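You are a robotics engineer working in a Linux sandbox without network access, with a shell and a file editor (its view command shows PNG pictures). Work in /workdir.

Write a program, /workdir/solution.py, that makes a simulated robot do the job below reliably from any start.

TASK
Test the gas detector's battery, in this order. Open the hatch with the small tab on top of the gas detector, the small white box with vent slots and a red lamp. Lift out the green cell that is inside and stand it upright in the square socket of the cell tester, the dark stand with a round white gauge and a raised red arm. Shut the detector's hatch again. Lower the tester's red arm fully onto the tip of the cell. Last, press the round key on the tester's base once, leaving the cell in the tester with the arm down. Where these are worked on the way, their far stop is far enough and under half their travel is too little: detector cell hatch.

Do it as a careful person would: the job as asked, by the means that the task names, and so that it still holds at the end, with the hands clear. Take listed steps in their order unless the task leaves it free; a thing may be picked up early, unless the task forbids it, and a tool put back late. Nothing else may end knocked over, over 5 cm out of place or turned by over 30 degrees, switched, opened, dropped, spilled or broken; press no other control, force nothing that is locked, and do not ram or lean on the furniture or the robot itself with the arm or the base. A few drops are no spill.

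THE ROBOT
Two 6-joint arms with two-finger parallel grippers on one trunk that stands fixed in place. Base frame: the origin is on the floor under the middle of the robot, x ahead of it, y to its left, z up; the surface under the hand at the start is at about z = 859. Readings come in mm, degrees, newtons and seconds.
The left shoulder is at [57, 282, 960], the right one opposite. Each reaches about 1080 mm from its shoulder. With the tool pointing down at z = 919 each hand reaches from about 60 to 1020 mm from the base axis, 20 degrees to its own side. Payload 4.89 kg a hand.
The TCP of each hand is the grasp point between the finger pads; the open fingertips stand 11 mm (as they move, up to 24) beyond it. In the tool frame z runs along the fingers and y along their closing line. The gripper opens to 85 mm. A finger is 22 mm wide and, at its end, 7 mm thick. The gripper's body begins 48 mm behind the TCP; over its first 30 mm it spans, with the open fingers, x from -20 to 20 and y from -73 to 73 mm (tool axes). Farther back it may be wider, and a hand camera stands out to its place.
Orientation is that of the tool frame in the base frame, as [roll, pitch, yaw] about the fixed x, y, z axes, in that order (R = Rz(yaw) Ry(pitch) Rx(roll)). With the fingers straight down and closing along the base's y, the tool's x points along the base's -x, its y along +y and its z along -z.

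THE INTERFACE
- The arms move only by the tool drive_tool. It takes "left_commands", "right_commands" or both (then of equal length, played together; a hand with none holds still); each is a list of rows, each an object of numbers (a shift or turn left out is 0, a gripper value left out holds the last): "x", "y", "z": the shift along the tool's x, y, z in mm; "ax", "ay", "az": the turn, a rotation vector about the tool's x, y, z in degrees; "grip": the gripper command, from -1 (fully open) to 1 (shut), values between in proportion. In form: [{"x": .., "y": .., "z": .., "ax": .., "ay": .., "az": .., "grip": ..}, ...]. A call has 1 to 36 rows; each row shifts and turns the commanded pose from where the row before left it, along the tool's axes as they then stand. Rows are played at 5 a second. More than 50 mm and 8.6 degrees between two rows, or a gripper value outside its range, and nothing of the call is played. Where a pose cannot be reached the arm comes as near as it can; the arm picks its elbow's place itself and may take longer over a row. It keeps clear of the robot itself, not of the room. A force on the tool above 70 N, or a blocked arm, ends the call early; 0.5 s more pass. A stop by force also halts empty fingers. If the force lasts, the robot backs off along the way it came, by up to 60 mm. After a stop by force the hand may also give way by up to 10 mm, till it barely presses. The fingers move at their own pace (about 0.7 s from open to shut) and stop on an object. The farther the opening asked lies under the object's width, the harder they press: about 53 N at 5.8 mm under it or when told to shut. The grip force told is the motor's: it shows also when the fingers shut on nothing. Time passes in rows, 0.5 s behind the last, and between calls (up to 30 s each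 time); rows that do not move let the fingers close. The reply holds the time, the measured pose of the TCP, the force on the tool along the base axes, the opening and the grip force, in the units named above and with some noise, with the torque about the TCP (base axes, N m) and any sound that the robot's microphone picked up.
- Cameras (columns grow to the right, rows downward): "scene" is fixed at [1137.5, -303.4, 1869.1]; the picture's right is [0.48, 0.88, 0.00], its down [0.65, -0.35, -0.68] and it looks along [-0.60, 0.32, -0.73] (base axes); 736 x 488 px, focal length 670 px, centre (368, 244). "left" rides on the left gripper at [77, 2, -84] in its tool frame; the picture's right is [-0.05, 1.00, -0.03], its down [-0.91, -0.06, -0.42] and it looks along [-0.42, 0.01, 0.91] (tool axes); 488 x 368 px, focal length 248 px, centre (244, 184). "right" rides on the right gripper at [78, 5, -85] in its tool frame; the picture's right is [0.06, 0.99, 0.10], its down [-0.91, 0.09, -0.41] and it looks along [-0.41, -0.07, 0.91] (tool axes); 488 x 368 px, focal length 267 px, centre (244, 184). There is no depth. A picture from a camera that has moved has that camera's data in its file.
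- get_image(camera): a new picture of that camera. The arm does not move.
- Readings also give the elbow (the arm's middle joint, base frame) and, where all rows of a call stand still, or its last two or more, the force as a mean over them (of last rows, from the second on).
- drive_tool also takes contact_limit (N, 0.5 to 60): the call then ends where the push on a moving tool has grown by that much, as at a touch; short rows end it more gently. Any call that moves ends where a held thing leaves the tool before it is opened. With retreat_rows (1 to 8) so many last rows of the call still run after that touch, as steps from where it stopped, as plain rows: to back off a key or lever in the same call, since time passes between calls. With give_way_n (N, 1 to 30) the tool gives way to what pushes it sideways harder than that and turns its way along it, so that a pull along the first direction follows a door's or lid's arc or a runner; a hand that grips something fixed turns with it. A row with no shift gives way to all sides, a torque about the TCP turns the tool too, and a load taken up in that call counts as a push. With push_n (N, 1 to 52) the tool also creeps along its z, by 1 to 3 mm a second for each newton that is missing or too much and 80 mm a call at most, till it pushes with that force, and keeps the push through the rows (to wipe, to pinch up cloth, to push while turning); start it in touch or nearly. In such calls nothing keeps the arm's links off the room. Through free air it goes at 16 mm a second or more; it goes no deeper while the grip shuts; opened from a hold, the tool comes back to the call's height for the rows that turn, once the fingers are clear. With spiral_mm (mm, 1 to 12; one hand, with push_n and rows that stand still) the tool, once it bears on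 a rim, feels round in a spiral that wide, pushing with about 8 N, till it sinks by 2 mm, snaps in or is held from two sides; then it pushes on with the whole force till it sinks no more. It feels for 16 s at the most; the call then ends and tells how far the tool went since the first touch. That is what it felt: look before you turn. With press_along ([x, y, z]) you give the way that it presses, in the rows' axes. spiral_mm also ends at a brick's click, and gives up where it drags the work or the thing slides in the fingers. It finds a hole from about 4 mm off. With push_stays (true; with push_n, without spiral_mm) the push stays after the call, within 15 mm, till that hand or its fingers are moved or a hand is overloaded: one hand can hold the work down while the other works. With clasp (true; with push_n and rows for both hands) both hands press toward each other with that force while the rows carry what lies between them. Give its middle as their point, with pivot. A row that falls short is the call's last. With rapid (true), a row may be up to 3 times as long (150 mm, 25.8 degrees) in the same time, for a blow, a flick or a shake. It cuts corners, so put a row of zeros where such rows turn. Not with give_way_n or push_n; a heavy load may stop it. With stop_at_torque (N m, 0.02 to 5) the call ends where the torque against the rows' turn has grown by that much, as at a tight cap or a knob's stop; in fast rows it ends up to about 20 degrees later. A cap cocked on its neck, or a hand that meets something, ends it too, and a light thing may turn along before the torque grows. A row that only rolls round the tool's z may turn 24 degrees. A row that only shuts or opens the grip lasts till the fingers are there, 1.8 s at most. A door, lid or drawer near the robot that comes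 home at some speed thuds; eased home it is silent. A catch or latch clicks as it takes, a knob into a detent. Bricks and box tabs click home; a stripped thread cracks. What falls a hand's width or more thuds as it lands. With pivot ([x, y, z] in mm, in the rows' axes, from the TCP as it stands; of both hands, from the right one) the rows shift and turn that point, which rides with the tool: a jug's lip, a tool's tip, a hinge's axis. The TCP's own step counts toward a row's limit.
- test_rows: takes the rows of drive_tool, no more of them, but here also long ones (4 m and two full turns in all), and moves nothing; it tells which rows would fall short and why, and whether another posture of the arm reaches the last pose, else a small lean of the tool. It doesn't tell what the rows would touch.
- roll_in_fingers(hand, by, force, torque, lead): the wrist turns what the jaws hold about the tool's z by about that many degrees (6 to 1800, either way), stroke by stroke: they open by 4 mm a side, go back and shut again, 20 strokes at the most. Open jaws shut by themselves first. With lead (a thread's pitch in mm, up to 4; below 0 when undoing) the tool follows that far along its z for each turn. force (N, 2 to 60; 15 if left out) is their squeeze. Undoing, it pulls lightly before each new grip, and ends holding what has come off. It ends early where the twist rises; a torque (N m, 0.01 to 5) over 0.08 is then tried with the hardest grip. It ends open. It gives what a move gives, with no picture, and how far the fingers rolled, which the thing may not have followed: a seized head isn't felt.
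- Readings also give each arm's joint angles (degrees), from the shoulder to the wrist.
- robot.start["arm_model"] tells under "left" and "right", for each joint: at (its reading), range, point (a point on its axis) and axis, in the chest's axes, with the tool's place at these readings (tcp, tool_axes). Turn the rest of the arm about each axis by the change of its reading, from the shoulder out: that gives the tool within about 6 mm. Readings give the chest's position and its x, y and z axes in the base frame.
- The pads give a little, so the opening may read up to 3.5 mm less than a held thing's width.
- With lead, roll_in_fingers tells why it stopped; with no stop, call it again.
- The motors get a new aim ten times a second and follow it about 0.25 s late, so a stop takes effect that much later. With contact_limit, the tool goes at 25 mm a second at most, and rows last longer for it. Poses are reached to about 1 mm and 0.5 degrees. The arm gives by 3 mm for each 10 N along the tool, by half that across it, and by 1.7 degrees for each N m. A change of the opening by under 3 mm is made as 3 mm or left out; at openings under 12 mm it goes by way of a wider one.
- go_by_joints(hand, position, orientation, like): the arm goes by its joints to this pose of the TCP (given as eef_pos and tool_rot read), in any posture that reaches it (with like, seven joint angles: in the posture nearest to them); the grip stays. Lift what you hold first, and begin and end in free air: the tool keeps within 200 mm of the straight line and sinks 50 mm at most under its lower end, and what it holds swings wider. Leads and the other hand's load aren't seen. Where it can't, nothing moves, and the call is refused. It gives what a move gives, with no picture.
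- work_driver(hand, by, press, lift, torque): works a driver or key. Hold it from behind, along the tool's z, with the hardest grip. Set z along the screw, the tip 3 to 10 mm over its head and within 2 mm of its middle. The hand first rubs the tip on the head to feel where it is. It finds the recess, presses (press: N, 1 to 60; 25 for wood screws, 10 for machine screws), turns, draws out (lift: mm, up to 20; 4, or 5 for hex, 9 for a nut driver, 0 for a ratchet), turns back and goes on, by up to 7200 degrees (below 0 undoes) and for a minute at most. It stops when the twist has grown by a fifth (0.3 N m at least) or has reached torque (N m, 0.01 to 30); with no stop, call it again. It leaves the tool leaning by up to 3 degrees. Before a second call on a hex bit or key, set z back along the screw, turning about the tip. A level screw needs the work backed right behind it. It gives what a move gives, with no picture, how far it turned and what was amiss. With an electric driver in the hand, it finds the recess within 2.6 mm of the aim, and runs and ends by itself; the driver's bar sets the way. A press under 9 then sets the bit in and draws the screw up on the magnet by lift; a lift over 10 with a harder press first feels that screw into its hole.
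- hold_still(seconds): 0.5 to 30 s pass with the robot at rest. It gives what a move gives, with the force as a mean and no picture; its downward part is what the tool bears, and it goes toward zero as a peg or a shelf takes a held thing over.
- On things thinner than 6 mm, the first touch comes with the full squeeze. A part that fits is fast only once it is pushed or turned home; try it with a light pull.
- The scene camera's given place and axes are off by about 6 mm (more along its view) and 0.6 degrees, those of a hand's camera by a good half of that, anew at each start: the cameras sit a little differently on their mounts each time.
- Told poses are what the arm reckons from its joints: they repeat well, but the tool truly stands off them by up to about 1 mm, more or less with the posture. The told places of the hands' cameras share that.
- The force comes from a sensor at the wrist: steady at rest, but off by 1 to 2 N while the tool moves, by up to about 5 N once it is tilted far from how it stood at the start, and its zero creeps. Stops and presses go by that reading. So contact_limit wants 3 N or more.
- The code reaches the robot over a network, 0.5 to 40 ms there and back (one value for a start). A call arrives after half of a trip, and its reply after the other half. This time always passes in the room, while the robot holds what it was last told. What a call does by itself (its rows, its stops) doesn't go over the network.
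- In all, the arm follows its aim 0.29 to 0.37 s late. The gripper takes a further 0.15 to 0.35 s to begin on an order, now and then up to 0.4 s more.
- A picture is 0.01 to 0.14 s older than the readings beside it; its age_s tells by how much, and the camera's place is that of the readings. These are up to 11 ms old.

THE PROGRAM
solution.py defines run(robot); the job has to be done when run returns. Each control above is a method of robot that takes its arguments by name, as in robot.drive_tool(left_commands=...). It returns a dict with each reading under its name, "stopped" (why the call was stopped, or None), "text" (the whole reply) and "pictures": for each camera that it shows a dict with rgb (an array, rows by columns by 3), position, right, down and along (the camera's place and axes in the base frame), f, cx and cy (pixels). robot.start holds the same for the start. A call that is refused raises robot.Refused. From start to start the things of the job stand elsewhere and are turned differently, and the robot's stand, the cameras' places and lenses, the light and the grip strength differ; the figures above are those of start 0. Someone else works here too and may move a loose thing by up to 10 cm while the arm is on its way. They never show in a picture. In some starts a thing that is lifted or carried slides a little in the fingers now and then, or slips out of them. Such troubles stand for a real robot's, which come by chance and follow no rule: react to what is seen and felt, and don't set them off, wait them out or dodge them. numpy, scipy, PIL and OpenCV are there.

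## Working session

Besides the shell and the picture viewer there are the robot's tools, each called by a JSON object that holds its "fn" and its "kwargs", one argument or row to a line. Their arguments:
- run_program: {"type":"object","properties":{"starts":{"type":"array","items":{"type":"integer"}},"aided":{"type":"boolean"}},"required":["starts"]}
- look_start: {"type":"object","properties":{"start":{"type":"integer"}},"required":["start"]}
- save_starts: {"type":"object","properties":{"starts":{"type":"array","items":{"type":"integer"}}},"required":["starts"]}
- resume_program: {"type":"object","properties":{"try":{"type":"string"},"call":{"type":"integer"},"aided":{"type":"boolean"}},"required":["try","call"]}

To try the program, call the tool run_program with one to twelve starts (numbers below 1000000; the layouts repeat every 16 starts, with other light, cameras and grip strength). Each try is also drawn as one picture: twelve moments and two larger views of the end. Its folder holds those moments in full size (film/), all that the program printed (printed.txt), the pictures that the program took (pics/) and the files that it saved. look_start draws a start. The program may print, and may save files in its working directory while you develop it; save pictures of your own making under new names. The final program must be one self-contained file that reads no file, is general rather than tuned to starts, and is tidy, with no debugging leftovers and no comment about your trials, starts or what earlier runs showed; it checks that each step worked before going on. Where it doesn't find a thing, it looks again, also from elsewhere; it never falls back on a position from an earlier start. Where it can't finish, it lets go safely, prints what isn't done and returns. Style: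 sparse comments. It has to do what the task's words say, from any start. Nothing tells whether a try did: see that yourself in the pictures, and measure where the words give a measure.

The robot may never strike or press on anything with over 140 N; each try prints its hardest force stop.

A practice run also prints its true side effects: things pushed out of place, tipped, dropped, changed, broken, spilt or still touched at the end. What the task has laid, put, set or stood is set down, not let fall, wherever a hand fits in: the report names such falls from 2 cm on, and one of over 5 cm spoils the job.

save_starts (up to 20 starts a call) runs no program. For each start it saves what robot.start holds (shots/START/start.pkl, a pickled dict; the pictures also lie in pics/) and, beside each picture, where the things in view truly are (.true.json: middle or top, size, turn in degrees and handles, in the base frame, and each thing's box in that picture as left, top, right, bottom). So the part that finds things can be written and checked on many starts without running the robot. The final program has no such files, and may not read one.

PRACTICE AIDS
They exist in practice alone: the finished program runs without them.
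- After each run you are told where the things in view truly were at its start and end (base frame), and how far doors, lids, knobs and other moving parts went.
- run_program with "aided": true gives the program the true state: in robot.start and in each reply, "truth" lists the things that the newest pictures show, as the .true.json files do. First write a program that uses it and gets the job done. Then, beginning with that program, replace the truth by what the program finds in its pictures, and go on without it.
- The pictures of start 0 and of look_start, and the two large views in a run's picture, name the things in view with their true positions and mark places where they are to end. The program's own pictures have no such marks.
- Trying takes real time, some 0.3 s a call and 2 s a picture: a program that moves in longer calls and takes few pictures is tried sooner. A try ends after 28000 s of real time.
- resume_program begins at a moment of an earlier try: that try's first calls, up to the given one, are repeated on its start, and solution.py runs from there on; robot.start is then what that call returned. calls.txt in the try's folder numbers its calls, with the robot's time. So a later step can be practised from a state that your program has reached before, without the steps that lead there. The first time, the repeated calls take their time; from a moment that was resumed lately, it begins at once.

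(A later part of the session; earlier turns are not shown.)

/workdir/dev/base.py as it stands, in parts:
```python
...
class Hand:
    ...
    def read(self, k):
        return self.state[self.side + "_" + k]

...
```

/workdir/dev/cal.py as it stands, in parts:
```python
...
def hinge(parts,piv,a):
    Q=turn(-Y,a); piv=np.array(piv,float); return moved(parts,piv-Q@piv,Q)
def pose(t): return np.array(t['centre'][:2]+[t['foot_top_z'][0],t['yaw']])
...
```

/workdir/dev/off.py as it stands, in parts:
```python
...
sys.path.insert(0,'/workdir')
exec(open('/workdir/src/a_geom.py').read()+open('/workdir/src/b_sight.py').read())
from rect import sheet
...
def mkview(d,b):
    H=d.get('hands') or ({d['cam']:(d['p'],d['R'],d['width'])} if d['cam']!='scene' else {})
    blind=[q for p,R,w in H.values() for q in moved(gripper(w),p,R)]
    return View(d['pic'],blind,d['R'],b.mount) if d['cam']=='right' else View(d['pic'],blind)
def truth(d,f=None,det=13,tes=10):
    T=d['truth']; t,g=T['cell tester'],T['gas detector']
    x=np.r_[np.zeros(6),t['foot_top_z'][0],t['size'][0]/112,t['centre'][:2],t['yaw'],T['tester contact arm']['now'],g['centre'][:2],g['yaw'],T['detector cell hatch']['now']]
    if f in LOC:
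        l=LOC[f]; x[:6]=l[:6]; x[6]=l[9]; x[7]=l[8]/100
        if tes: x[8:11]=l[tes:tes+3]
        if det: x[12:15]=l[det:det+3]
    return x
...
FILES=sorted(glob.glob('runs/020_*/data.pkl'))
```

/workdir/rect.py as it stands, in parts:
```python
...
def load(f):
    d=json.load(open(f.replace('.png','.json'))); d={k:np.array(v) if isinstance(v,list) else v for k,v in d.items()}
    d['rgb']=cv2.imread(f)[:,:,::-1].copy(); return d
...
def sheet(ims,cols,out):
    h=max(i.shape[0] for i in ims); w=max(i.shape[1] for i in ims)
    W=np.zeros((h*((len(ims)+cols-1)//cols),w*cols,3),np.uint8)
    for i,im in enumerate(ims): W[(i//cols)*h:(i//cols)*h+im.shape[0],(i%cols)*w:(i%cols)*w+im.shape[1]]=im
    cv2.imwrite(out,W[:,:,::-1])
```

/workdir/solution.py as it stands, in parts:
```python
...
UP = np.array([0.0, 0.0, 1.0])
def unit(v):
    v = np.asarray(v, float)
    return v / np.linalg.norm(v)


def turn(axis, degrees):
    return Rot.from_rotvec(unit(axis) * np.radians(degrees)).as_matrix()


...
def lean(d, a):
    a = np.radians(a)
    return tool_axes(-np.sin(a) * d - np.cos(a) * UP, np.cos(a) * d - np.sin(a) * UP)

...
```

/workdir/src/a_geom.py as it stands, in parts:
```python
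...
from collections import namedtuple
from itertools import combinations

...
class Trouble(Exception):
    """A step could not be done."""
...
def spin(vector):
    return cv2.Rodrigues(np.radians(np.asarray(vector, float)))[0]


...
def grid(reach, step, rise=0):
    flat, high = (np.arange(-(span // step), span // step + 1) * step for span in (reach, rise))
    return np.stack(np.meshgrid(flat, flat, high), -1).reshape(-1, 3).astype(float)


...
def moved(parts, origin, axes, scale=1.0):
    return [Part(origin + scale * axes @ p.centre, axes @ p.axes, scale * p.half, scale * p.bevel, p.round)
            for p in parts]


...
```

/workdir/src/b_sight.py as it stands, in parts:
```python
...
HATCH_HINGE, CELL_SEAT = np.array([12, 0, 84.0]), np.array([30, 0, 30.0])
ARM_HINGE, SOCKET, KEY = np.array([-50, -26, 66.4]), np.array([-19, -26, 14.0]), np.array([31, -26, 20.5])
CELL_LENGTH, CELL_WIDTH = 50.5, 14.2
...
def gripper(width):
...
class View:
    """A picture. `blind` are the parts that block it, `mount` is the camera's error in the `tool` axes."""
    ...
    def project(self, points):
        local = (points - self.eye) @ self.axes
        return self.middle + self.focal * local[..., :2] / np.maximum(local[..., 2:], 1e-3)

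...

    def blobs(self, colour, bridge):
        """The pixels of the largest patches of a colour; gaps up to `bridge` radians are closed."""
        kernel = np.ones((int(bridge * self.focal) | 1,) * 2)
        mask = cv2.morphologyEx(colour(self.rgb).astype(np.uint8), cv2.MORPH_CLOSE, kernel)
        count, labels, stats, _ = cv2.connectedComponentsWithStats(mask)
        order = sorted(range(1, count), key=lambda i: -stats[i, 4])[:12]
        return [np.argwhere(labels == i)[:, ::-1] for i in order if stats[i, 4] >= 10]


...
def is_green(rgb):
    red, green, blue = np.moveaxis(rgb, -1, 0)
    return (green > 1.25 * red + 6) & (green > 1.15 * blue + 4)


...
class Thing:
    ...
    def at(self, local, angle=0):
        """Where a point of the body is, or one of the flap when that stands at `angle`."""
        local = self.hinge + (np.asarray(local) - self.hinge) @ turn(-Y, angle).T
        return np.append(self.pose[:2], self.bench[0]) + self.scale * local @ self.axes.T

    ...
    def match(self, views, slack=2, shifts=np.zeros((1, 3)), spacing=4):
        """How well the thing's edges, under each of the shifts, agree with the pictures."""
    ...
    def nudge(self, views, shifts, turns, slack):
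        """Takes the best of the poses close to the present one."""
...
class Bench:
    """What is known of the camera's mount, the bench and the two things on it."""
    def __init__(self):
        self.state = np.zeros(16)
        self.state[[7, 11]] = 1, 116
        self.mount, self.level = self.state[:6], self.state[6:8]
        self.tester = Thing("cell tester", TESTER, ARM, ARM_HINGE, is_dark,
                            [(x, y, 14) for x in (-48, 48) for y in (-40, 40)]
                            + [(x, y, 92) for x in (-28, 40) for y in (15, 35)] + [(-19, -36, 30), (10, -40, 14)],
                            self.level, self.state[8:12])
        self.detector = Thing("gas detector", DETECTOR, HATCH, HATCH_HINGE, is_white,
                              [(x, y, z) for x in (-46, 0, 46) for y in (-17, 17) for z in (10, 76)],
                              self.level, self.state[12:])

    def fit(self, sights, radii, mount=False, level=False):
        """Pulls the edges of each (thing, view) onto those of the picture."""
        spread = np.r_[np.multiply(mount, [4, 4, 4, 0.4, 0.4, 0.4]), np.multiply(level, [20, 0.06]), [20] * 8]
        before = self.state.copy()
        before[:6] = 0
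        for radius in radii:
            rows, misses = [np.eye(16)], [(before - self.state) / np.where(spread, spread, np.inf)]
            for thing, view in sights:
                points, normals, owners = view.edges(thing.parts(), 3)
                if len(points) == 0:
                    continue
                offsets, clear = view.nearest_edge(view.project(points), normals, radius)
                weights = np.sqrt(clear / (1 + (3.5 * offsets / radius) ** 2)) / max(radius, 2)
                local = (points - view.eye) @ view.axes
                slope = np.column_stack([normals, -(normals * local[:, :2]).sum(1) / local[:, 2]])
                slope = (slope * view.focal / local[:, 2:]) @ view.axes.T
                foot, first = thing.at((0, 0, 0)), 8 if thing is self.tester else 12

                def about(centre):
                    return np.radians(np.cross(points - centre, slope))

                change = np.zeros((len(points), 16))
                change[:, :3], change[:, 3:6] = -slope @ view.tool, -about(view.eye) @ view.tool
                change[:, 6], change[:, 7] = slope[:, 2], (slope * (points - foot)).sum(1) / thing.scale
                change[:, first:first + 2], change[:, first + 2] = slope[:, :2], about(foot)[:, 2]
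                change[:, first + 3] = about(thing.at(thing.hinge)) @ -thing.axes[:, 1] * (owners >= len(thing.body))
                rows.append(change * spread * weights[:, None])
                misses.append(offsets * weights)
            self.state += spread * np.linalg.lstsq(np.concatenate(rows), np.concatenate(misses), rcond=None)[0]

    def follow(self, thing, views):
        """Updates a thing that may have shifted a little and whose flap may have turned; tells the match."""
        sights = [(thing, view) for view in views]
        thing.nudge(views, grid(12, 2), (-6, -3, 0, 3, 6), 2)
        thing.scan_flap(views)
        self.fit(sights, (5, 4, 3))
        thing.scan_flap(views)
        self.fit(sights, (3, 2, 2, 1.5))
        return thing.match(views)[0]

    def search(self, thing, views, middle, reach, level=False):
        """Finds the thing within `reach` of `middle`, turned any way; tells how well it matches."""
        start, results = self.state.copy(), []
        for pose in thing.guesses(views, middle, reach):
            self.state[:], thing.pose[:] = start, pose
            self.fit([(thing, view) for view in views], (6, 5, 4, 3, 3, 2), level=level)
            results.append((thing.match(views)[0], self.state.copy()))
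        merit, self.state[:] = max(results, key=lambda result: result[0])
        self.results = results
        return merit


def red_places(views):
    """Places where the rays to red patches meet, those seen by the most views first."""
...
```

```bash
cd /workdir && cat runs/020_start109/printed.txt; python - <<'E'
exec(open('/workdir/dev/off.py').read())
for f in FILES:
    D=pickle.load(open(f,'rb'))
    print(f[-12:-9],[D[i]['truth']['gas detector']['tilt'] for i in (10,11,13,15,17,20,27,29,31,33)],[((D[i]['R'].T@(D[i]['truth']['rechargeable cell']['centre']-D[i]['p'])).round().astype(int).tolist(),D[i]['truth']['rechargeable cell']['tilt'],D[i]['width']) for i in (19,20,22)])
print(D[20]['truth']['rechargeable cell'])
ims=[]
for f in FILES:
    D=pickle.load(open(f,'rb')); b=Bench(); b.state[:]=truth(D[8],f); v=mkview(D[22],b); u=v.project(D[22]['p']+D[22]['R']@[6,0,30]).astype(int); c=np.s_[u[1]-60:u[1]+60,u[0]-25:u[0]+25]
    im=D[22]['pic']['rgb']; ims.append(cv2.resize(np.hstack([im[c],np.where(is_green(v.rgb)[c][...,None],im[c],255)]),None,fx=3,fy=3,interpolation=cv2.INTER_CUBIC))
sheet(ims,6,'pics/a.png')
E
```

```text
catch 18 N 25 grip 41.1 39.6 sunk -0.3 15 [1. 3. 1.] [-2. -0.  4.] 11.4 F3 63.3 F9 130.0 128.6 115.8
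[ 5  1 32] 0 [ 5  0 36] 0 STOP  [0. 0. 4.]F7 64.2 F3 5.0 STOP  close [click] 15 -0.0
arm [click] 9 -0.0 key [click] 1 2.8
101 [0, 1, 0, 0, 0, 0, 0, 0, 0, 0] [([3, 0, 32], 1, 13.7), ([4, 0, 33], 1, 13.7), ([4, 0, 33], 1, 13.7)]
102 [0, 3, 0, 0, 0, 0, 0, 0, 0, 0] [([4, -1, 34], 1, 14.8), ([4, 0, 34], 1, 14.8), ([4, 0, 34], 1, 14.4)]
103 [0, 0, 0, 0, 0, 0, 0, 0, 0, 0] [([4, 0, 34], 0, 14.8), ([5, 1, 34], 1, 14.8), ([6, 0, 33], 1, 14.8)]
104 [0, 1, 0, 0, 0, 0, 0, 0, 0, 0] [([3, 0, 31], 0, 13.2), ([4, 0, 31], 1, 13.2), ([5, 1, 32], 1, 13.2)]
106 [0, 1, 0, 0, 0, 0, 0, 0, 0, 0] [([4, 0, 31], 0, 13.2), ([4, 1, 32], 0, 13.2), ([4, 1, 31], 0, 13.2)]
107 [0, 2, 0, 0, 0, 0, 0, 0, 0, 0] [([5, 1, 35], 0, 15.1), ([4, 0, 35], 0, 15.1), ([5, 0, 35], 1, 15.1)]
109 [0, 3, 0, 0, 0, 0, 0, 0, 0, 0] [([4, 1, 32], 1, 13.3), ([5, 1, 32], 0, 13.3), ([5, 0, 36], 0, 12.7)]
110 [0, 0, 0, 0, 0, 0, 0, 0, 0, 0] [([5, -1, 34], 0, 14.4), ([5, 0, 34], 0, 14.4), ([5, 0, 34], 0, 14.4)]
111 [0, 1, 0, 0, 0, 0, 0, 0, 0, 0] [([3, 0, 32], 0, 13.2), ([3, 1, 32], 1, 13.2), ([3, 0, 32], 1, 13.2)]
t96 [0, 0, 0, 0, 0, 0, 0, 0, 0, 0] [([4, -1, 35], 0, 14.9), ([4, 0, 35], 0, 14.9), ([3, 0, 36], 0, 14.9)]
t97 [0, 1, 0, 0, 0, 0, 0, 0, 0, 0] [([5, 1, 34], 0, 14.4), ([4, 0, 33], 1, 14.4), ([5, 0, 34], 1, 14.4)]
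t98 [0, 0, 0, 0, 0, 0, 0, 0, 0, 0] [([4, 0, 32], 0, 13.4), ([5, 0, 33], 0, 13.1), ([4, 1, 33], 1, 13.1)]
{'name': 'rechargeable cell', 'centre': [425.0, 57.0, 981.0], 'size': [14.0, 14.0, 48.0], 'yaw': 94.0, 'tilt': 0, 'foot_top_z': [956.0, 1005.0]}
```

View /workdir/pics/a.png

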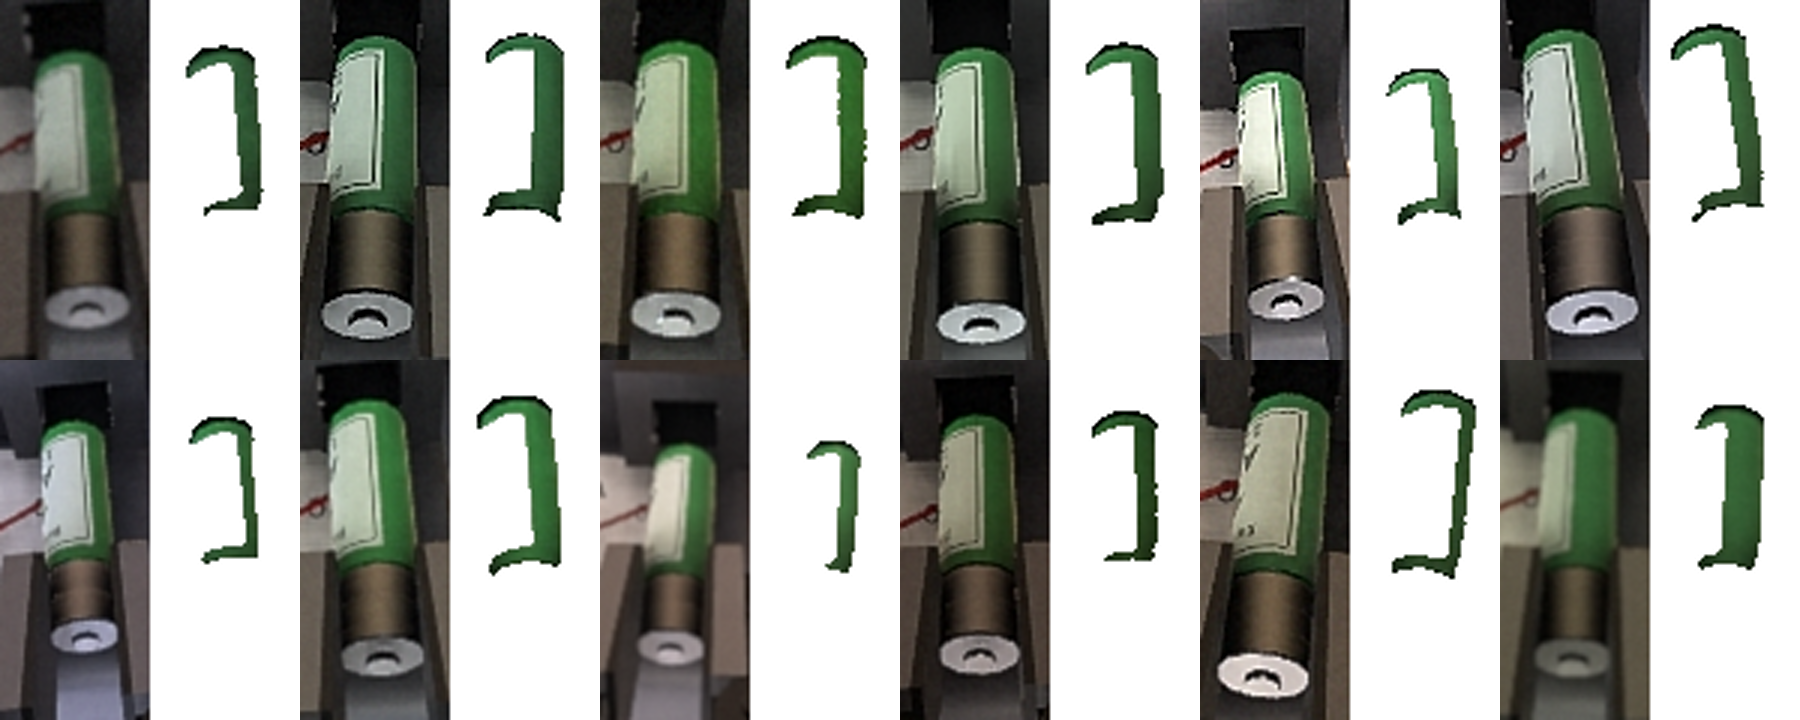

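```bash
cd /workdir && ls runs/020_start109 runs/020_start109/pics | head -20; for f in runs/01[89]_*/printed.txt runs/020_*/printed.txt; do echo -n "${f:5:13} "; head -2 $f | grep -v '^\[' | cut -c1-230; done; grep -rih "hardest" runs/019* runs/020* | head; sed -n 20,40p runs/019_start15/calls.txt | cut -c1-200
```

```text
runs/020_start109:
calls.txt
data.pkl
film
film.png
pics
printed.txt
solution.py

runs/020_start109/pics:
000_left.json
000_left.png
000_right.json
000_right.png
000_scene.json
000_scene.png
003_left.json
003_left.png
004_right.json
004_right.png
018_start0/pr catch 28 N 34 grip 52.7 th 24 18.0 [-0.  1.  4.] [2. 1. 5.]
018_start15/p catch 45 N 39 grip 43.3 th 48 40.9 [ -3. -13.   8.] [ 2. 10.  2.]
MOVED rehold gas detector [ 1.  6. -3.  0.]
018_start5/pr catch 21 N 28 grip 86.2 th 11 14.7 [ 4. -5. -9.] [-3.  4.  6.]
018_start7/pr UNREACHED after survey right_commands UNREACHED after tester right_commands UNREACHED after detector right_commands UNREACHED after detector right_commands catch 26 N 34 grip 74.6 th 24 21.0 [-1. -2.  5.] [-2.  1.  2.]
UNREACHED after rehold right_commands [ 2. -4.  1.]25.4 UNREACHED after half right_commands STOP  [ -7. -46. -16.]UNREACHED after half right_commands UNREACHED after half right_commands 52.1 120.0 STOP  4.4 120.0
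019_start13/p stopped in row 1 (left hand): the force on the tool passed its limit at 70 N (the readings are from after the stop); the commanded pose is now the measured one
catch 24 N 32 grip 66.9 th 15 [-1. -3.  8.] [  2.   4. -10.] MOVED unlatched gas detector [ 1.  0. 12.  0.]
019_start15/p catch 46 N 47 grip 43.8 th 48 [-4. -8.  2.] [5. 8. 3.] MOVED unlatched gas detector [ 0. -2.  4.  0.]
45.2
019_start5/pr catch 22 N 34 grip 85.4 th 12 [ 2. -1. -8.] [-2.  0.  4.] 9.8
019_start7/pr UNREACHED after survey right_commands UNREACHED after tester right_commands UNREACHED after detector right_commands UNREACHED after detector right_commands catch 28 N 34 grip 74.6 th 22 [ 3.  1. -1.] [-3. -0.  5.] 15.9
UNREACHED after pretab right_commands [ 2. -1. -8.] 20.7UNREACHED after pretab right_commands 44.1 UNREACHED after pretab right_commands [  1. -13.   6.] 20.7UNREACHED after pretab right_commands 89.9 STOP  96.0 120.0
020_start101/ catch 15 N 19 grip 43.7 42.7 sunk -0.2 36 [ 1.  3. -1.] [-0. -2.  3.] 40.7 F3 62.7 F8 130.0 130.0 120.0
020_start102/ catch 27 N 33 grip 85.6 81.4 sunk -0.6 18 [-1.  2.  2.] [ 4. -0.  6.] 14.3 F4 61.5 F9 130.0 130.0 120.0
020_start103/ catch 15 N 16 grip 74.0 71.6 sunk -0.3 11 [ 0.  1. -2.] [ 0. -1.  5.] 11.8 F7 63.5 F6 130.0 130.0 120.0
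020_start104/ catch 17 N 21 grip 37.5 36.9 sunk -0.3 10 [0. 0. 2.] [-0. -1.  3.] 9.2 F3 62.3 F8 130.0 130.0 112.4
020_start106/ catch 17 N 24 grip 60.9 59.3 sunk -0.2 36 [1. 2. 0.] [ 0. -4.  1.] 39.1 F4 62.6 F7 130.0 130.0 120.0
020_start107/ catch 17 N 20 grip 51.2 49.9 sunk -0.3 12 [0. 1. 2.] [ 0. -1.  6.] 9.4 F2 62.1 F9 130.0 130.0 120.0
020_start109/ catch 18 N 25 grip 41.1 39.6 sunk -0.3 15 [1. 3. 1.] [-2. -0.  4.] 11.4 F3 63.3 F9 130.0 128.6 115.8
020_start110/ catch 27 N 36 grip 76.8 75.2 sunk 1.3 31 [-1.  4. -6.] [ 1. -3.  3.] 34.0 F7 58.0 F9 129.3 129.3 114.0
020_start111/ catch 10 N 14 grip 23.6 22.6 sunk -0.2 19 [-1.  1. -1.] [-1. -1.  5.] 20.3 F2 62.1 F7 130.0 130.0 111.8
020_start96/p catch 7 N 14 grip 54.0 53.2 sunk 0.1 11 [-2.  0. -0.] [ 2. -1.  0.] 11.5 F4 61.8 F6 130.0 130.0 116.3
020_start97/p catch 15 N 21 grip 74.6 72.2 sunk -0.2 37 [-2.  2. -1.] [ 4. -1.  1.] 39.3 F4 61.4 F11 130.0 130.0 120.0
020_start98/p catch 20 N 27 grip 89.2 86.6 sunk 1.2 31 [-1.  2. -6.] [-0. -2.  3.] 37.1 F6 59.0 F6 130.0 130.0 120.0
20 23.5 s drive_tool
21 23.5 s get_image
22 24.6 s drive_tool
23 27.7 s drive_tool
24 30.0 s drive_tool
25 30.0 s get_image
26 31.3 s drive_tool
27 31.4 s get_image
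28 33.1 s drive_tool
29 35.0 s drive_tool
30 35.9 s drive_tool
31 36.7 s drive_tool
32 37.6 s drive_tool
33 38.5 s drive_tool
34 39.3 s drive_tool
35 40.2 s drive_tool
36 41.1 s drive_tool
37 42.0 s drive_tool
38 42.8 s drive_tool
39 43.7 s drive_tool
40 44.6 s drive_tool
```

```bash
cd /workdir && cat dev/e8.py | sed -n 1,200p | cut -c1-220
```

```text
def grip_for(w):
    return float(np.clip(1 - 2 * w / 85.0, -1, 1))

def lean(d, a):
    a = np.radians(a)
    return tool_axes(-np.sin(a) * d - np.cos(a) * UP, np.cos(a) * d - np.sin(a) * UP)

def run(robot):
    st = dict(robot.start)
    T = truths(st, {})
    L, H = Hand(robot, "left", st), Hand(robot, "right", st)
    z0 = (L.p[2] + H.p[2]) / 2
    L.go([400, 190, z0 + 30]); L.snap(); truths(st, T)
    det = T["gas detector"]
    s = det["size"][0] / 110
    A = turn(UP, det["yaw"])
    O = np.array(det["centre"][:2] + [det["foot_top_z"][0]])
    W = lambda *p: O + A @ (s * np.array(p, float))
    ex, ey = A[:, 0], A[:, 1]
    R = lean(-ex, 40)
    p = W(7, 0, 84) - 11 * R[:, 0] - 24 * R[:, 2]
    L.go(p + 80 * UP, R, grip=grip_for(28)); L.snap()
    L.go(p + 8 * UP, R)
    LF0 = L.F
    L.go(p - 5 * UP, R, step=2, contact_limit=5); print("touch", L.p - p); L.snap()
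    d = turn(UP, -72) @ ex
    R = lean(d, 65)
    sy = np.sign(R[:, 1] @ -ex)
    C = W(55, 0, 78) + 2 * ex - 7 * UP
    p = C - R @ [-11, 8 * sy, 24]
    print(robot.test_rows(right_commands=H.rows([(p + 100 * UP + 40 * d, R), (p + 40 * d, R), (p, R)], 400, 90))["text"])
    H.go(p + 100 * UP + 40 * d, R, grip=1)
    H.go(p + 40 * d, R); H.snap()
    H.go(p, R, contact_limit=5); H.snap(); H.snap("scene"); print(H.p - p, H.read("joint angles"))
    F0 = H.F
    for k in range(22):
        lrow = dict(zip("xyz", L.R.T @ (-2.0 * UP + 0.8 * ex))) if k > 1 else {}
        hrow = dict(zip("xyz", H.R.T @ (1.5 * UP + 0.2 * ex)))
        r = robot.drive_tool(left_commands=[lrow], right_commands=[hrow]) if L.F[2] < 50 else robot.drive_tool(right_commands=[hrow]); st.update(r); truths(st, T)
        print((A.T @ (H.F - F0)).round(), (A.T @ (L.F - LF0)).round(), T["gas detector"]["tilt"], (A.T @ (np.array(T["gas detector"]["centre"]) - det["centre"])).round(), T["detector cell hatch"]["now"], r.get("heard", "
        if T["detector cell hatch"]["now"] > 7 or r["stopped"]: break
    print(H.read("width"), L.read("width")); L.snap(); H.snap(); H.snap("scene")
```

```bash
cd /workdir && cat > src/c_robot.py <<'E'


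# ---------------------------------------------------------------- the robot

OPEN, SHUT = 85, 0


class Rig:
    """The robot with its latest readings and the number of clicks heard."""

    def __init__(self, robot):
        self.robot, self.readings, self.clicks = robot, dict(robot.start), 0

    def call(self, name, **arguments):
        try:
            reply = getattr(self.robot, name)(**arguments)
        except self.robot.Refused as refusal:
            raise Trouble(f"the robot refused a move ({refusal})")
        self.readings.update(reply)
        self.clicks += "click" in str(reply.get("heard"))
        return reply


class Hand:
    def __init__(self, rig, side):
        self.rig, self.side = rig, side

    def read(self, name):
        return np.array(self.rig.readings[f"{self.side}_{name}"], float)

    @property
    def place(self):
        return self.read("eef_pos")

    @property
    def axes(self):
        return Rotation.from_euler("xyz", self.read("tool_rot"), degrees=True).as_matrix()

    @property
    def force(self):
        return self.read("ft_force")

    @property
    def width(self):
        return float(self.read("width"))

    def parts(self):
        return moved(gripper(self.width), self.place, self.axes)

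    def row(self, shift, twist=np.zeros(3), axes=None):
        """A row for a shift and a twist that are given in the base's axes."""
        axes = self.axes if axes is None else axes
        return dict(zip(("x", "y", "z", "ax", "ay", "az"), map(float, np.r_[shift @ axes, twist @ axes])))

    def rows(self, poses, step, swing):
        place, axes, rows = self.place, self.axes, []
        for goal, goal_axes in poses:
            twist = np.degrees(Rotation.from_matrix(goal_axes @ axes.T).as_rotvec())
            count = int(max(np.linalg.norm(goal - place) / step, np.linalg.norm(twist) / swing)) + 1
            rows += [self.row((goal - place) / count, twist / count, spin(twist * i / count) @ axes)
                     for i in range(count)]
            place, axes = goal, goal_axes
        return rows

    def reaches(self, poses):
        rows = self.rows(poses, 400, 90)
        return "every row" in self.rig.call("test_rows", **{f"{self.side}_commands": rows})["text"]

    def drive(self, rows, opening=None, **options):
        """Plays the rows; tells why they were stopped, if they were."""
        if opening is not None:
            rows = [dict(row, grip=float(np.clip(1 - 2 * opening / OPEN, -1, 1))) for row in rows]
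        for i in range(0, len(rows), 36):
            stopped = self.rig.call("drive_tool", **{f"{self.side}_commands": rows[i:i + 36]}, **options)["stopped"]
            if stopped:
                return stopped
        return None

    def follow(self, poses, step=45, opening=None, slack=6, **options):
        stopped = self.drive(self.rows(poses, step, 8), opening, **options)
        if np.linalg.norm(self.place - poses[-1][0]) > slack:
            raise Trouble(f"the {self.side} hand fell short of its goal ({stopped or 'out of reach'})")

    def move(self, place, axes=None, **options):
        self.follow([(place, self.axes if axes is None else axes)], **options)

    def creep(self, place, axes=None):
        """The last stretch to a place close to things: slow, and given up at a touch."""
        self.move(place, axes, slack=3, contact_limit=5)

    def touch(self, place):
        """Goes toward the place until something is felt."""
        self.drive(self.rows([(place, self.axes)], 45, 8), contact_limit=4)

    def grip(self, opening):
        self.drive([{}, {}], opening)

    def lift(self, height):
        self.drive([self.row(height / 3 * UP)] * 3)

    def press(self, clicks, rest, step, depth):
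        """Presses down until a further click has come and the thing bears; tells whether it came."""
        for _ in range(int(depth / step)):
            push = (self.force - rest)[2]
            if push > (6 if self.rig.clicks > clicks else 60) or self.drive([self.row(-step * UP)]):
                break
        return self.rig.clicks > clicks
E
cat > src/d_job.py <<'E'


# ---------------------------------------------------------------- the job

SURVEY = [(420, -200), (480, 60), (620, -120), (620, 140), (320, 100), (330, -330), (600, -380)]
RIGHT_BASE = np.array([60, -420, 0])


class Job:
    def __init__(self, robot):
        self.rig, self.bench = Rig(robot), Bench()
        self.left, self.right = Hand(self.rig, "left"), Hand(self.rig, "right")
        self.tester, self.detector = self.bench.tester, self.bench.detector
        self.survey_height = (self.left.place[2] + self.right.place[2]) / 2 + 30
        self.left_hold = self.held = None
        self.clearest = {}
        first = self.snap()
        self.lens, self.gaze = (first.eye - self.right.place) @ first.tool, first.axes[:, 2] @ first.tool

    @property
    def scale(self):
        return self.tester.scale

    # -- getting about and looking

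    def route(self, place, axes):
        """The right hand's way to a pose, over the tops of the things."""
        def over(point):
            return np.append(point[:2], max(point[2], self.bench.level[0] + 140 * self.scale + 32))

        return [(over(self.right.place), self.right.axes), (over(place), axes), (place, axes)]

    def travel(self, place, axes, opening=None, step=45):
        self.right.follow(self.route(place, axes), step, opening)
        if opening is not None and abs(self.right.width - opening) > 3:
            self.right.grip(opening)

    def snap(self, camera="right"):
        picture = self.rig.call("get_image", camera=camera)["pictures"][camera]
        blind = self.left.parts() + self.right.parts()
        return View(picture, blind, self.right.axes, self.bench.mount) if camera == "right" else View(picture, blind)

    def look(self, target, side, stands, distance=230):
        """Pictures of a point from each (bearing from `side`, tilt), leaning as far as the reach needs."""
        views = []
        for bearing, tilt in stands:
            for extra in range(0, 41, 8):
                axes = turn(np.cross(UP, RIGHT_BASE - target), extra) @ lean(turn(UP, bearing) @ side, tilt)
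                place = target - axes @ (self.lens + distance * self.gaze)
                if self.right.reaches(self.route(place, axes)):
                    self.travel(place, axes, OPEN if self.held is None else None)
                    views.append(self.snap())
                    break
        return views

    def survey(self, spot):
        self.right.follow([(np.append(self.right.place[:2], self.survey_height), self.right.axes),
                           (np.append(spot, self.survey_height), lean(-X, 0))], slack=400)
        return self.snap()

    def find_things(self):
        bench, tester, detector = self.bench, self.tester, self.detector
        others = [self.snap("left"), self.snap("scene")]
        self.left.move(np.array([400, 480, self.survey_height]), lean(-X, 0))
        far = [self.survey(SURVEY[0])]
        for spot in SURVEY[1:]:
            far = far[-2:] + [self.survey(spot)]
            for place in red_places(others + far)[:3]:
                bench.reset(place[2] - 92)
                if bench.search(tester, far, place, 70, level=True) > 0.3:
                    break
            else:
                continue
            front = -tester.axes[:, 1]
            near = self.look(tester.at((-10, -10, 60)), front, ((-40, -15), (0, 12), (60, 0)))
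            tester.nudge(near, grid(30, 5, 30), (-6, 0, 6), 5)
            bench.fit([tester], near, (12, 10, 8, 8, 6, 5, 4, 3, 2), mount=True, level=True)
            if bench.follow(tester, near) < 0.42 or bench.search(detector, far + near, place, 400) < 0.25:
                continue
            close = self.look(detector.at((0, 0, 65)), front, ((0, 12), (45, -10), (90, 12)))
            bench.search(detector, close, detector.pose.copy(), 90)
            bench.fit([tester, detector], near + close, (5, 4, 3, 3, 2, 2, 1.5, 1.5), mount=True, level=True)
            self.clearest = {tester: tester.match(near)[0], detector: bench.follow(detector, close)}
            if min(self.clearest.values()) > 0.42:
                return
        raise Trouble("the gas detector and the cell tester were not both found")

    def track(self, thing):
        """Looks at a thing anew, and seeks it if it has been moved."""
        for distance in (230, 260, 300, 230):
            if thing is self.detector:
                views = self.look(thing.at((15, 0, 65)), thing.axes[:, 0], ((-50, 0), (0, 12)), distance)
            else:
                target = thing.at((-10, -10 if self.held is None else 40, 60))
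                views = self.look(target, -thing.axes[:, 1], ((45, 0), (0, 10)), distance)
            before = thing.pose.copy()
            if self.bench.follow(thing, views) > 0.68 * self.clearest[thing]:
                return views
            thing.pose[:] = before
            if self.bench.search(thing, views, before, 150) < 0.5 * self.clearest[thing]:
                thing.pose[:] = before
        raise Trouble(f"the {thing.name} is no longer to be seen")

    def glance(self, thing):
        """Makes sure from where the hand is that the thing has stayed in its place."""
        view, shifts = self.snap(), grid(16, 2)
        merits = thing.match([view], 2, shifts)
        if merits.max() < 0.5 * self.clearest[thing] or np.linalg.norm(shifts[merits.argmax()]) > 3:
            raise Trouble(f"the {thing.name} has been moved")
        return view

    def achieve(self, attempt, done, tries):
        """Repeats the attempt until `done`, which looks, says that it has worked."""
        trouble = Trouble("it did not stay as it should")
        for _ in range(tries):
            try:
                attempt()
            except Trouble as mishap:
                trouble = mishap
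                print(f"Looking again: {mishap}.")
                self.withdraw()
            if done():
                return
        raise trouble

    def withdraw(self):
        if self.held is None and 4 < self.right.width < 26:
            self.right.grip(self.right.width + 14)
        self.right.lift(45)

    # -- the detector

    def steady(self, place, axes):
        self.left_hold = place, axes
        self.left.creep(place, axes)
        self.left.grip(SHUT)
        if abs(self.left.width - 50 * self.scale) > 5:
            raise Trouble("the left hand did not get hold of the detector")

    def let_go(self):
        """The left hand sets the detector down, opens and goes clear."""
        if self.left_hold is not None:
            if self.left.place[2] > self.left_hold[0][2] + 2 and self.left.width < 60:
                self.left.touch(self.left_hold[0])
            self.left.grip(OPEN)
            self.left_hold = None
            back = self.left.place - 70 * self.left.axes[:, 2]
            self.left.follow([(back, self.left.axes), (back + 60 * UP + 170 * self.left.axes[:, 0] * [1, 1, 0],
                                                       self.left.axes)], slack=200)

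    def unlatch(self):
        """Pulls the tab out of its catch while the left hand straddles the detector and holds it down."""
        left, right, detector = self.left, self.right, self.detector
        ahead, across, _ = detector.axes.T
        axes, left_axes = lean(ahead, 13), lean(-ahead, 5)
        tab = detector.at((55, 0, 78), detector.angle) + 1.5 * ahead - 8 * UP - axes @ (-11, 0, 24)
        straddle = detector.at((12, 0, 91)) - 20 * ahead - 36 * UP
        self.travel(tab + 70 * UP + 45 * ahead, axes, OPEN)
        left.move(straddle + 110 * UP, left_axes, opening=OPEN)
        self.left_hold = straddle, left_axes
        try:
            self.glance(detector)
            left.move(straddle + 60 * UP, opening=70)
            self.steady(straddle, left_axes)
            right.move(tab + 25 * UP + 10 * ahead, opening=36)
            right.creep(tab, axes)
            self.pull_tab(across)
        finally:
            right.grip(36)
            right.follow([(right.place + 14 * (ahead + UP), axes), (tab + 70 * UP + 45 * ahead, axes)])
            self.let_go()

    def pull_tab(self, across):
        left, right = self.left, self.right
        left_rest, rest, left_start, start = left.force, right.force, left.place, right.place
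        right.grip(SHUT)
        twist = 0
        for _ in range(24):
            pull, push = (rest - right.force)[2], (left.force - left_rest)[2]
            free = (right.place - start)[2] > 10 + 0.3 * max(pull, 0)
            if free or right.width < 14 or (left_start - left.place)[2] > 6:
                break
            sink = np.clip((min(61, 1.15 * pull + 4) - push) / 2.8, -12, 3)
            nod = 0.085 * (pull + 3) - twist
            reply = self.rig.call("drive_tool", left_commands=[left.row(-sink * UP, nod * across)],
                                  right_commands=[right.row(2 * UP)])
            twist = 0 if reply["stopped"] else twist + nod
        give = np.array([0.12, 0.12, 0.28])
        for nod in (-twist, 0):
            self.rig.call("drive_tool", left_commands=[left.row((left.force - left_rest) * give, nod * across)],
                          right_commands=[right.row((right.force - rest) * give)])

    def hold_rear(self):
        if self.left_hold is None:
            axes, place = lean(-self.detector.axes[:, 0], 45), self.detector.at((-42, 0, 45))
            self.left.follow([(place - 110 * axes[:, 2] + 30 * UP, axes), (place - 65 * axes[:, 2], axes)], opening=74)
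            try:
                self.steady(place, axes)
            except Trouble:
                self.let_go()
                raise

    def swing(self, goal):
        """Pinches the tab and leads it round the hinge."""
        right, detector = self.right, self.detector
        (ahead, across, _), angle = detector.axes.T, detector.angle

        def leaning(degrees):
            return lean(ahead, 12 + 0.22 * degrees)

        def outward(degrees):
            return 20 * unit(turn(-across, degrees) @ ahead - leaning(degrees)[:, 2])

        axes, corner = leaning(angle), 1 if angle + goal < 124 else -1
        slant = np.radians(np.clip(78 - 45 * corner - 1.22 * angle, -45, 45))
        place = detector.at((57, 0, 80 - 4 * np.tan(slant)), angle) - axes @ (-11 * corner, 0, 24)
        self.travel(place - 45 * axes[:, 2], axes, 36)
        right.move(place + outward(angle))
        right.creep(place, axes)
        right.grip(SHUT)
        if abs(right.width - 20 * self.scale) > 4:
            raise Trouble("the fingers missed the hatch's tab")
        offset = (place - detector.at((61, 0, 80), angle)) @ axes
        right.follow([(detector.at((61, 0, 80), a) + leaning(a) @ offset, leaning(a))
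                      for a in np.linspace(angle, goal, 12)[1:]])
        right.grip(36)
        right.move(right.place + outward(goal))

    def hatch_angle(self):
        self.track(self.detector)
        return self.detector.angle

    def open_hatch(self):
        def ajar():
            self.hold_rear()
            return self.hatch_angle() > 5

        def unlatch():
            self.let_go()
            self.unlatch()

        if self.detector.angle < 5 or not ajar():
            self.achieve(unlatch, ajar, 3)
        self.achieve(lambda: self.swing(64 if self.detector.angle < 50 else 132), lambda: self.hatch_angle() > 120, 5)

    def press_hatch(self):
        axes = lean(self.detector.axes[:, 0], 12)
        shut, ajar = (self.detector.at((60, 0, 84), a) - axes @ (11, 0, 24) for a in (0, self.detector.angle))
        self.travel(shut + 50 * UP, axes, SHUT)
        self.right.move(ajar + 5 * UP)
        clicks, rest = self.rig.clicks, self.right.force
        self.right.touch(shut - 3 * UP)
        self.latched = self.right.press(clicks, rest, 2, 40)
        self.right.lift(60)

    def shut_hatch(self):
        def attempt():
            if self.detector.angle > 14:
                self.swing(60 if self.detector.angle > 80 else 6)
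            else:
                self.press_hatch()

        self.latched = False
        self.hold_rear()
        self.track(self.detector)
        self.achieve(attempt, lambda: self.hatch_angle() < 3.5 and self.latched, 6)
        self.let_go()

    # -- the cell

    def cell_stands_at(self, foot, views):
        middle = foot + 30 * self.scale * UP
        return max(view.area(is_green, middle, 11) for view in views) > 10

    def take_cell(self):
        right, ahead = self.right, self.detector.axes[:, 0]
        axes, foot = lean(ahead, 22), self.detector.at(CELL_SEAT)
        place = self.detector.at((30, 0, 56)) + 7.5 * UP - 24 * axes[:, 2]
        self.travel(place - 85 * axes[:, 2], axes, 26)
        right.move(place - 30 * axes[:, 2])
        right.creep(place, axes)
        right.grip(SHUT)
        if abs(right.width - CELL_WIDTH * self.scale) > 3:
            raise Trouble("the fingers missed the cell")
        self.held = (foot - right.place) @ right.axes * [1, 0, 1]
        right.move(right.place + 34 * UP, step=6)
        right.move(place + 90 * UP + 30 * ahead, step=20)

    def insert_cell(self):
        right = self.right
        axes = lean(-self.tester.axes[:, 1], 22)
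        seated = self.tester.at(SOCKET) - axes @ self.held
        self.travel(seated + 90 * UP, axes)
        self.glance(self.tester)
        right.move(seated + 40 * UP)
        self.snap()
        right.touch(seated - 3 * UP)
        if right.place[2] - seated[2] > 12:
            right.drive([{}] * 3, push_n=6, spiral_mm=6, press_along=[float(v) for v in -UP @ right.axes])
        if right.place[2] - seated[2] > 12:
            raise Trouble("the cell did not go into the socket")
        right.grip(26)
        self.held = None
        right.move(seated + 110 * UP)

    def move_cell(self):
        def attempt():
            if self.held is None:
                self.take_cell()
            self.insert_cell()

        self.achieve(attempt, lambda: self.cell_stands_at(self.tester.at(SOCKET), self.track(self.tester)), 2)

    # -- the tester

    def sweep_arm(self):
        right, tester = self.right, self.tester
        axes = lean(-tester.axes[:, 1], 15)
        arc = [tester.at(ARM_HINGE + (48, 0, 2), a) - 7 * tester.axes[:, 0] - 24 * axes[:, 2]
               for a in np.linspace(max(tester.angle, 10) + 17, 8, 20)]
        self.travel(arc[0] + 50 * UP, axes, SHUT)
        self.glance(tester)
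        right.creep(arc[0], axes)
        clicks, rest = self.rig.clicks, right.force
        right.follow([(place, axes) for place in arc[1:]])
        self.latched = right.press(clicks, rest, 2, 36)
        right.lift(70)

    def lower_arm(self):
        def down():
            self.track(self.tester)
            return self.tester.angle < 6 and self.latched

        self.latched = False
        self.achieve(self.sweep_arm, down, 3)

    def press_key(self):
        right, tester = self.right, self.tester
        axes = lean(unit(tester.axes @ (1, -1, 0)), 28)
        place = tester.at(KEY) - axes @ (9, 0, 24)
        self.travel(place + 90 * UP, axes, SHUT)
        self.glance(tester)
        right.move(place + 10 * UP)
        clicks, rest = self.rig.clicks, right.force
        right.move(place + 2 * UP)
        pressed = right.press(clicks, rest, 1.5, 24)
        right.lift(120)
        if not pressed:
            raise Trouble("no click came from the key")


def run(robot):
    job = Job(robot)
    steps = [("finding the things", job.find_things), ("opening the hatch", job.open_hatch),
             ("standing the cell in the tester", job.move_cell), ("shutting the hatch", job.shut_hatch),
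             ("lowering the red arm", job.lower_arm), ("pressing the key", job.press_key)]
    for i, (_, step) in enumerate(steps):
        try:
            step()
        except Trouble as trouble:
            print(f"Stopped, as {trouble}. Not done: {', '.join(name for name, _ in steps[i:])}.")
            job.withdraw()
            job.let_go()
            return
    print("The cell has been tested.")
E
python - <<'E'
s=open('/workdir/src/b_sight.py').read()
s=s.replace('''        self.state[[7, 11]] = 1, 116\n''','')
s=s.replace('''    def fit(self, sights, radii, mount=False, level=False):
        """Pulls the edges of each (thing, view) onto those of the picture."""''','''    def reset(self, height):
        self.state[:] = 0
        self.level[:], self.tester.pose[3] = (height, 1), 116

    def fit(self, things, views, radii, mount=False, level=False):
        """Pulls the things' edges onto those in the pictures."""''')
s=s.replace("for thing, view in sights:","for thing, view in product(things, views):")
s=s.replace("        sights = [(thing, view) for view in views]\n","").replace("self.fit(sights,","self.fit([thing], views,").replace("self.fit([(thing, view) for view in views],","self.fit([thing], views,")
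s=s.replace('''    def blobs(''','''    def area(self, colour, point, radius):
        """How many square millimetres of a colour are seen within `radius` of the point."""
        per_mm = self.focal / max((point - self.eye) @ self.axes[:, 2], 30)
        pixels = np.argwhere(colour(self.rgb))[:, ::-1]
        return (np.linalg.norm(pixels - self.project(point), axis=1) < radius * per_mm).sum() / per_mm ** 2

    def blobs(''')
s=s.replace("merit, self.state[:] = max(results, key=lambda result: result[0])","merit, self.state[:] = max(results, key=lambda result: result[0], default=(0, start))")
open('/workdir/src/b_sight.py','w').write(s)
E
cat > dev/wrap.py <<'E'


# ---- dev logging
import pickle, time, sys, traceback
_run = run
def run(robot):
    np.set_printoptions(precision=1, suppress=True, linewidth=200)
    data, log, J, T = [], [], [], {}
    def where():
        return "/".join(f.name for f in traceback.extract_stack() if f.name in vars(Job) and f.name not in ("snap", "achieve", "__init__"))
    call0, snap0, init0 = Rig.call, Job.snap, Job.__init__
    def call(self, name, **kw):
        r = call0(self, name, **kw)
        for t in r.get("truth") or []: T[t["name"]] = t
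        if name == "drive_tool":
            o = {k: v for k, v in kw.items() if "commands" not in k}
            log.append("%.1f %s %s %s | %s %s" % (r["clock"], where(), o or "", " ; ".join("%s p%s F%s w%s g%s" % (s[0].upper(), r[s + "_eef_pos"], r[s + "_ft_force"], r[s + "_width"], r[s + "_grasp_force"]) for s in ("left", "right") if s + "_commands" in kw), r.get("heard", ""), r["stopped"] or ""))
            if any("out of reach" in k for k in r): log.append("   OUT OF REACH")
        elif name == "test_rows" and "every row" not in r["text"]: log.append("   test: " + r["text"][:160].replace("\n", " "))
        return r
    def snap(self, camera="right"):
        v = snap0(self, camera)
        data.append(dict(tag=where(), cam=camera, pic=self.rig.readings["pictures"][camera], p=self.right.place, R=self.right.axes, width=self.right.width, truth=dict(T), state=self.bench.state.copy(), held=self.held, hands={h.side: (h.place, h.axes, h.width) for h in (self.left, self.right)}))
        log.append("   pic %d %s" % (len(data) - 1, where()))
        return v
    def init(self, robot):
        J.append(self); init0(self, robot)
    saved = [(Rig, "call", call0), (Job, "snap", snap0), (Job, "__init__", init0)]
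    def spy(cls, name):
        f = getattr(cls, name); saved.append((cls, name, f))
        def g(self, *a, **k):
            t = time.process_time(); r = f(self, *a, **k)
            log.append("   %s %s -> %s state %s (%.1fs)" % (name, getattr(a[0], "name", "") if a else "", np.round(r, 2) if isinstance(r, float) else r, J[0].bench.state * np.r_[[1] * 7, 100, [1] * 8], time.process_time() - t))
            return r
        setattr(cls, name, g)
    Rig.call, Job.snap, Job.__init__ = call, snap, init
    for c, n in ((Bench, "search"), (Bench, "follow"), (View, "area")) + tuple(globals().get("SPY", ())): spy(c, n)
    try:
        _run(robot)
    finally:
        for c, n, f in saved: setattr(c, n, f)
        pickle.dump(data, open("data.pkl", "wb")); open("log.txt", "w").write("\n".join(log) + "\n")
E
cat > build.sh <<'E'
#!/bin/sh
cd /workdir; cat src/[a-z]_*.py "$@" > solution.py; python -m py_compile solution.py; wc -l solution.py
E
chmod +x build.sh; ./build.sh dev/wrap.py
```

```text
956 solution.py
```

{"fn": "run_program", "kwargs": {
  "starts": [128,135]
}}

```text
start 128: the program crashed; ended at 6 s after 8 calls; force stops 0; side effects: none; picture: runs/021_start128/film.png
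truly, at the start (base frame, mm): detector cell hatch middle [482.0, 86.0, 938.0], turned to -0.0 degrees (shut 0.0, open 130.0); tester bay top [588.0, -61.0, 874.0], turned -54.0 degrees; tester contact arm middle [562.0, -25.0, 953.0], turned to 116.3 degrees (shut 0.0, open 120.0); cell test key middle [620.0, -103.0, 877.0], slid to -0.0 (shut 0.0, open 3.0); detector test key middle [436.0, 130.0, 951.0], slid to -0.0 (shut 0.0, open 3.0); gas detector middle [453.0, 114.0, 903.0], turned -44.0 degrees; cleaned stamp middle [568.0, 147.0, 895.0], turned -51.0 degrees; cell tester middle [622.0, -61.0, 909.0], turned -54.0 degrees; ink pad middle [577.0, 282.0, 865.0], turned -44.0 degrees; changeover card middle [662.0, 80.0, 859.0], turned -43.0 degrees
truly, at the end (base frame, mm): detector cell hatch middle [482.0, 86.0, 938.0], turned to -0.0 degrees (shut 0.0, open 130.0); tester bay top [588.0, -61.0, 874.0], turned -54.0 degrees; tester contact arm middle [562.0, -25.0, 953.0], turned to 116.3 degrees (shut 0.0, open 120.0); cell test key middle [620.0, -103.0, 877.0], slid to -0.0 (shut 0.0, open 3.0); detector test key middle [436.0, 130.0, 951.0], slid to -0.0 (shut 0.0, open 3.0); gas detector middle [453.0, 114.0, 903.0], turned -44.0 degrees; cleaned stamp middle [568.0, 147.0, 895.0], turned -51.0 degrees; cell tester middle [622.0, -61.0, 909.0], turned -54.0 degrees; changeover card middle [662.0, 80.0, 859.0], turned -43.0 degrees; ink pad middle [577.0, 282.0, 865.0], turned -44.0 degrees
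truly, parts that move: detector cell hatch turns from 0 (shut) to 130 (open) degrees: -0 at the start, -0 to -0 on the way, -0 at the end; tester contact arm turns from 0 (shut) to 120 (open) degrees: 116.3 at the start, 116.3 to 116.3 on the way, 116.3 at the end; cell test key slides from 0 (shut) to 3 (open) mm: -0 at the start, -0 to -0 on the way, -0 at the end; detector test key slides from 0 (shut) to 3 (open) mm: -0 at the start, -0 to -0 on the way, -0 at the end
Traceback (most recent call last):
  File "solution.py", line 953, in run
    _run(robot)
    ~~~~^^^^^^^
  File "solution.py", line 908, in run
    step()
    ~~~~^^
  File "solution.py", line 619, in find_things
    if bench.search(tester, far, place, 70, level=True) > 0.3:
       ~~~~~~~~~~~~^^^^^^^^^^^^^^^^^^^^^^^^^^^^^^^^^^^^
  File "solution.py", line 946, in g
    t = time.process_time(); r = f(self, *a, **k)
                                 ~^^^^^^^^^^^^^^^
  File "solution.py", line 415, in search
    self.fit([thing], views, (6, 5, 4, 3, 3, 2), level=level)
    ~~~~~~~~^^^^^^^^^^^^^^^^^^^^^^^^^^^^^^^^^^^^^^^^^^^^^^^^^
  File "solution.py", line 378, in fit
    for thing, view in product(things, views):
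                       ^^^^^^^
NameError: name 'product' is not defined

start 135: the program crashed; ended at 5 s after 8 calls; force stops 0; side effects: none; picture: runs/021_start135/film.png
truly, at the start (base frame, mm): detector cell hatch middle [779.0, 101.0, 1051.0], turned to -0.0 degrees (shut 0.0, open 130.0); tester bay top [756.0, -61.0, 988.0], turned -100.0 degrees; tester contact arm middle [764.0, -17.0, 1065.0], turned to 120.0 degrees (shut 0.0, open 120.0); cell test key middle [747.0, -113.0, 992.0], slid to -0.0 (shut 0.0, open 3.0); cell tester middle [779.0, -85.0, 1023.0], turned -100.0 degrees; detector test key middle [786.0, 164.0, 1065.0], slid to -0.0 (shut 0.0, open 3.0)
truly, at the end (base frame, mm): detector cell hatch middle [779.0, 101.0, 1051.0], turned to -0.0 degrees (shut 0.0, open 130.0); tester bay top [756.0, -61.0, 988.0], turned -100.0 degrees; tester contact arm middle [764.0, -17.0, 1065.0], turned to 120.0 degrees (shut 0.0, open 120.0); cell test key middle [747.0, -113.0, 992.0], slid to -0.0 (shut 0.0, open 3.0); detector test key middle [786.0, 164.0, 1065.0], slid to -0.0 (shut 0.0, open 3.0); gas detector middle [783.0, 141.0, 1017.0], turned -97.0 degrees; cell tester middle [779.0, -85.0, 1023.0], turned -100.0 degrees
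truly, parts that move: detector cell hatch turns from 0 (shut) to 130 (open) degrees: -0 at the start, -0 to -0 on the way, -0 at the end; tester contact arm turns from 0 (shut) to 120 (open) degrees: 120 at the start, 120 to 120 on the way, 120 at the end; cell test key slides from 0 (shut) to 3 (open) mm: -0 at the start, -0 to -0 on the way, -0 at the end; detector test key slides from 0 (shut) to 3 (open) mm: -0 at the start, -0 to -0 on the way, -0 at the end
Traceback (most recent call last):
  File "solution.py", line 953, in run
    _run(robot)
    ~~~~^^^^^^^
  File "solution.py", line 908, in run
    step()
    ~~~~^^
  File "solution.py", line 619, in find_things
    if bench.search(tester, far, place, 70, level=True) > 0.3:
       ~~~~~~~~~~~~^^^^^^^^^^^^^^^^^^^^^^^^^^^^^^^^^^^^
  File "solution.py", line 946, in g
    t = time.process_time(); r = f(self, *a, **k)
                                 ~^^^^^^^^^^^^^^^
  File "solution.py", line 415, in search
    self.fit([thing], views, (6, 5, 4, 3, 3, 2), level=level)
    ~~~~~~~~^^^^^^^^^^^^^^^^^^^^^^^^^^^^^^^^^^^^^^^^^^^^^^^^^
  File "solution.py", line 378, in fit
    for thing, view in product(things, views):
                       ^^^^^^^
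NameError: name 'product' is not defined
```

```bash
cd /workdir && sed -i 's/from itertools import combinations/from itertools import combinations, product/' src/a_geom.py && cat > lint.py <<'E'
import ast,builtins,sys,symtable
src=open('solution.py').read(); top=symtable.symtable(src,'s','exec'); G={s.get_name() for s in top.get_symbols() if s.is_assigned() or s.is_imported() or s.is_namespace()}; used=set()
def walk(t):
    for s in t.get_symbols():
        if s.is_global() and s.is_referenced():
            used.add(s.get_name())
            if s.get_name() not in G and not hasattr(builtins,s.get_name()): print('UNDEFINED',s.get_name(),t.get_name())
    for c in t.get_children(): walk(c)
walk(top); print('unused globals',G-used-{'run'})
tree=ast.parse(src); attrs={n.attr for n in ast.walk(tree) if isinstance(n,ast.Attribute) and isinstance(n.ctx,ast.Load)}
print('unused methods',[f.name for c in ast.walk(tree) if isinstance(c,ast.ClassDef) for f in c.body if isinstance(f,ast.FunctionDef) and f.name not in attrs and f.name[0]!='_'], 'unread attrs',{n.attr for n in ast.walk(tree) if isinstance(n,ast.Attribute) and isinstance(n.ctx,ast.Store)}-attrs)
print('long',[i+1 for i,l in enumerate(src.split('# ---- dev')[0].split('\n')) if len(l)>120])
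E
echo 'python lint.py' >> build.sh; ./build.sh dev/wrap.py
```

```text
956 solution.py
unused globals {'CELL_LENGTH', 'sys', 'gap'}
unused methods [] unread attrs {'merits', 'results'}
long []
```

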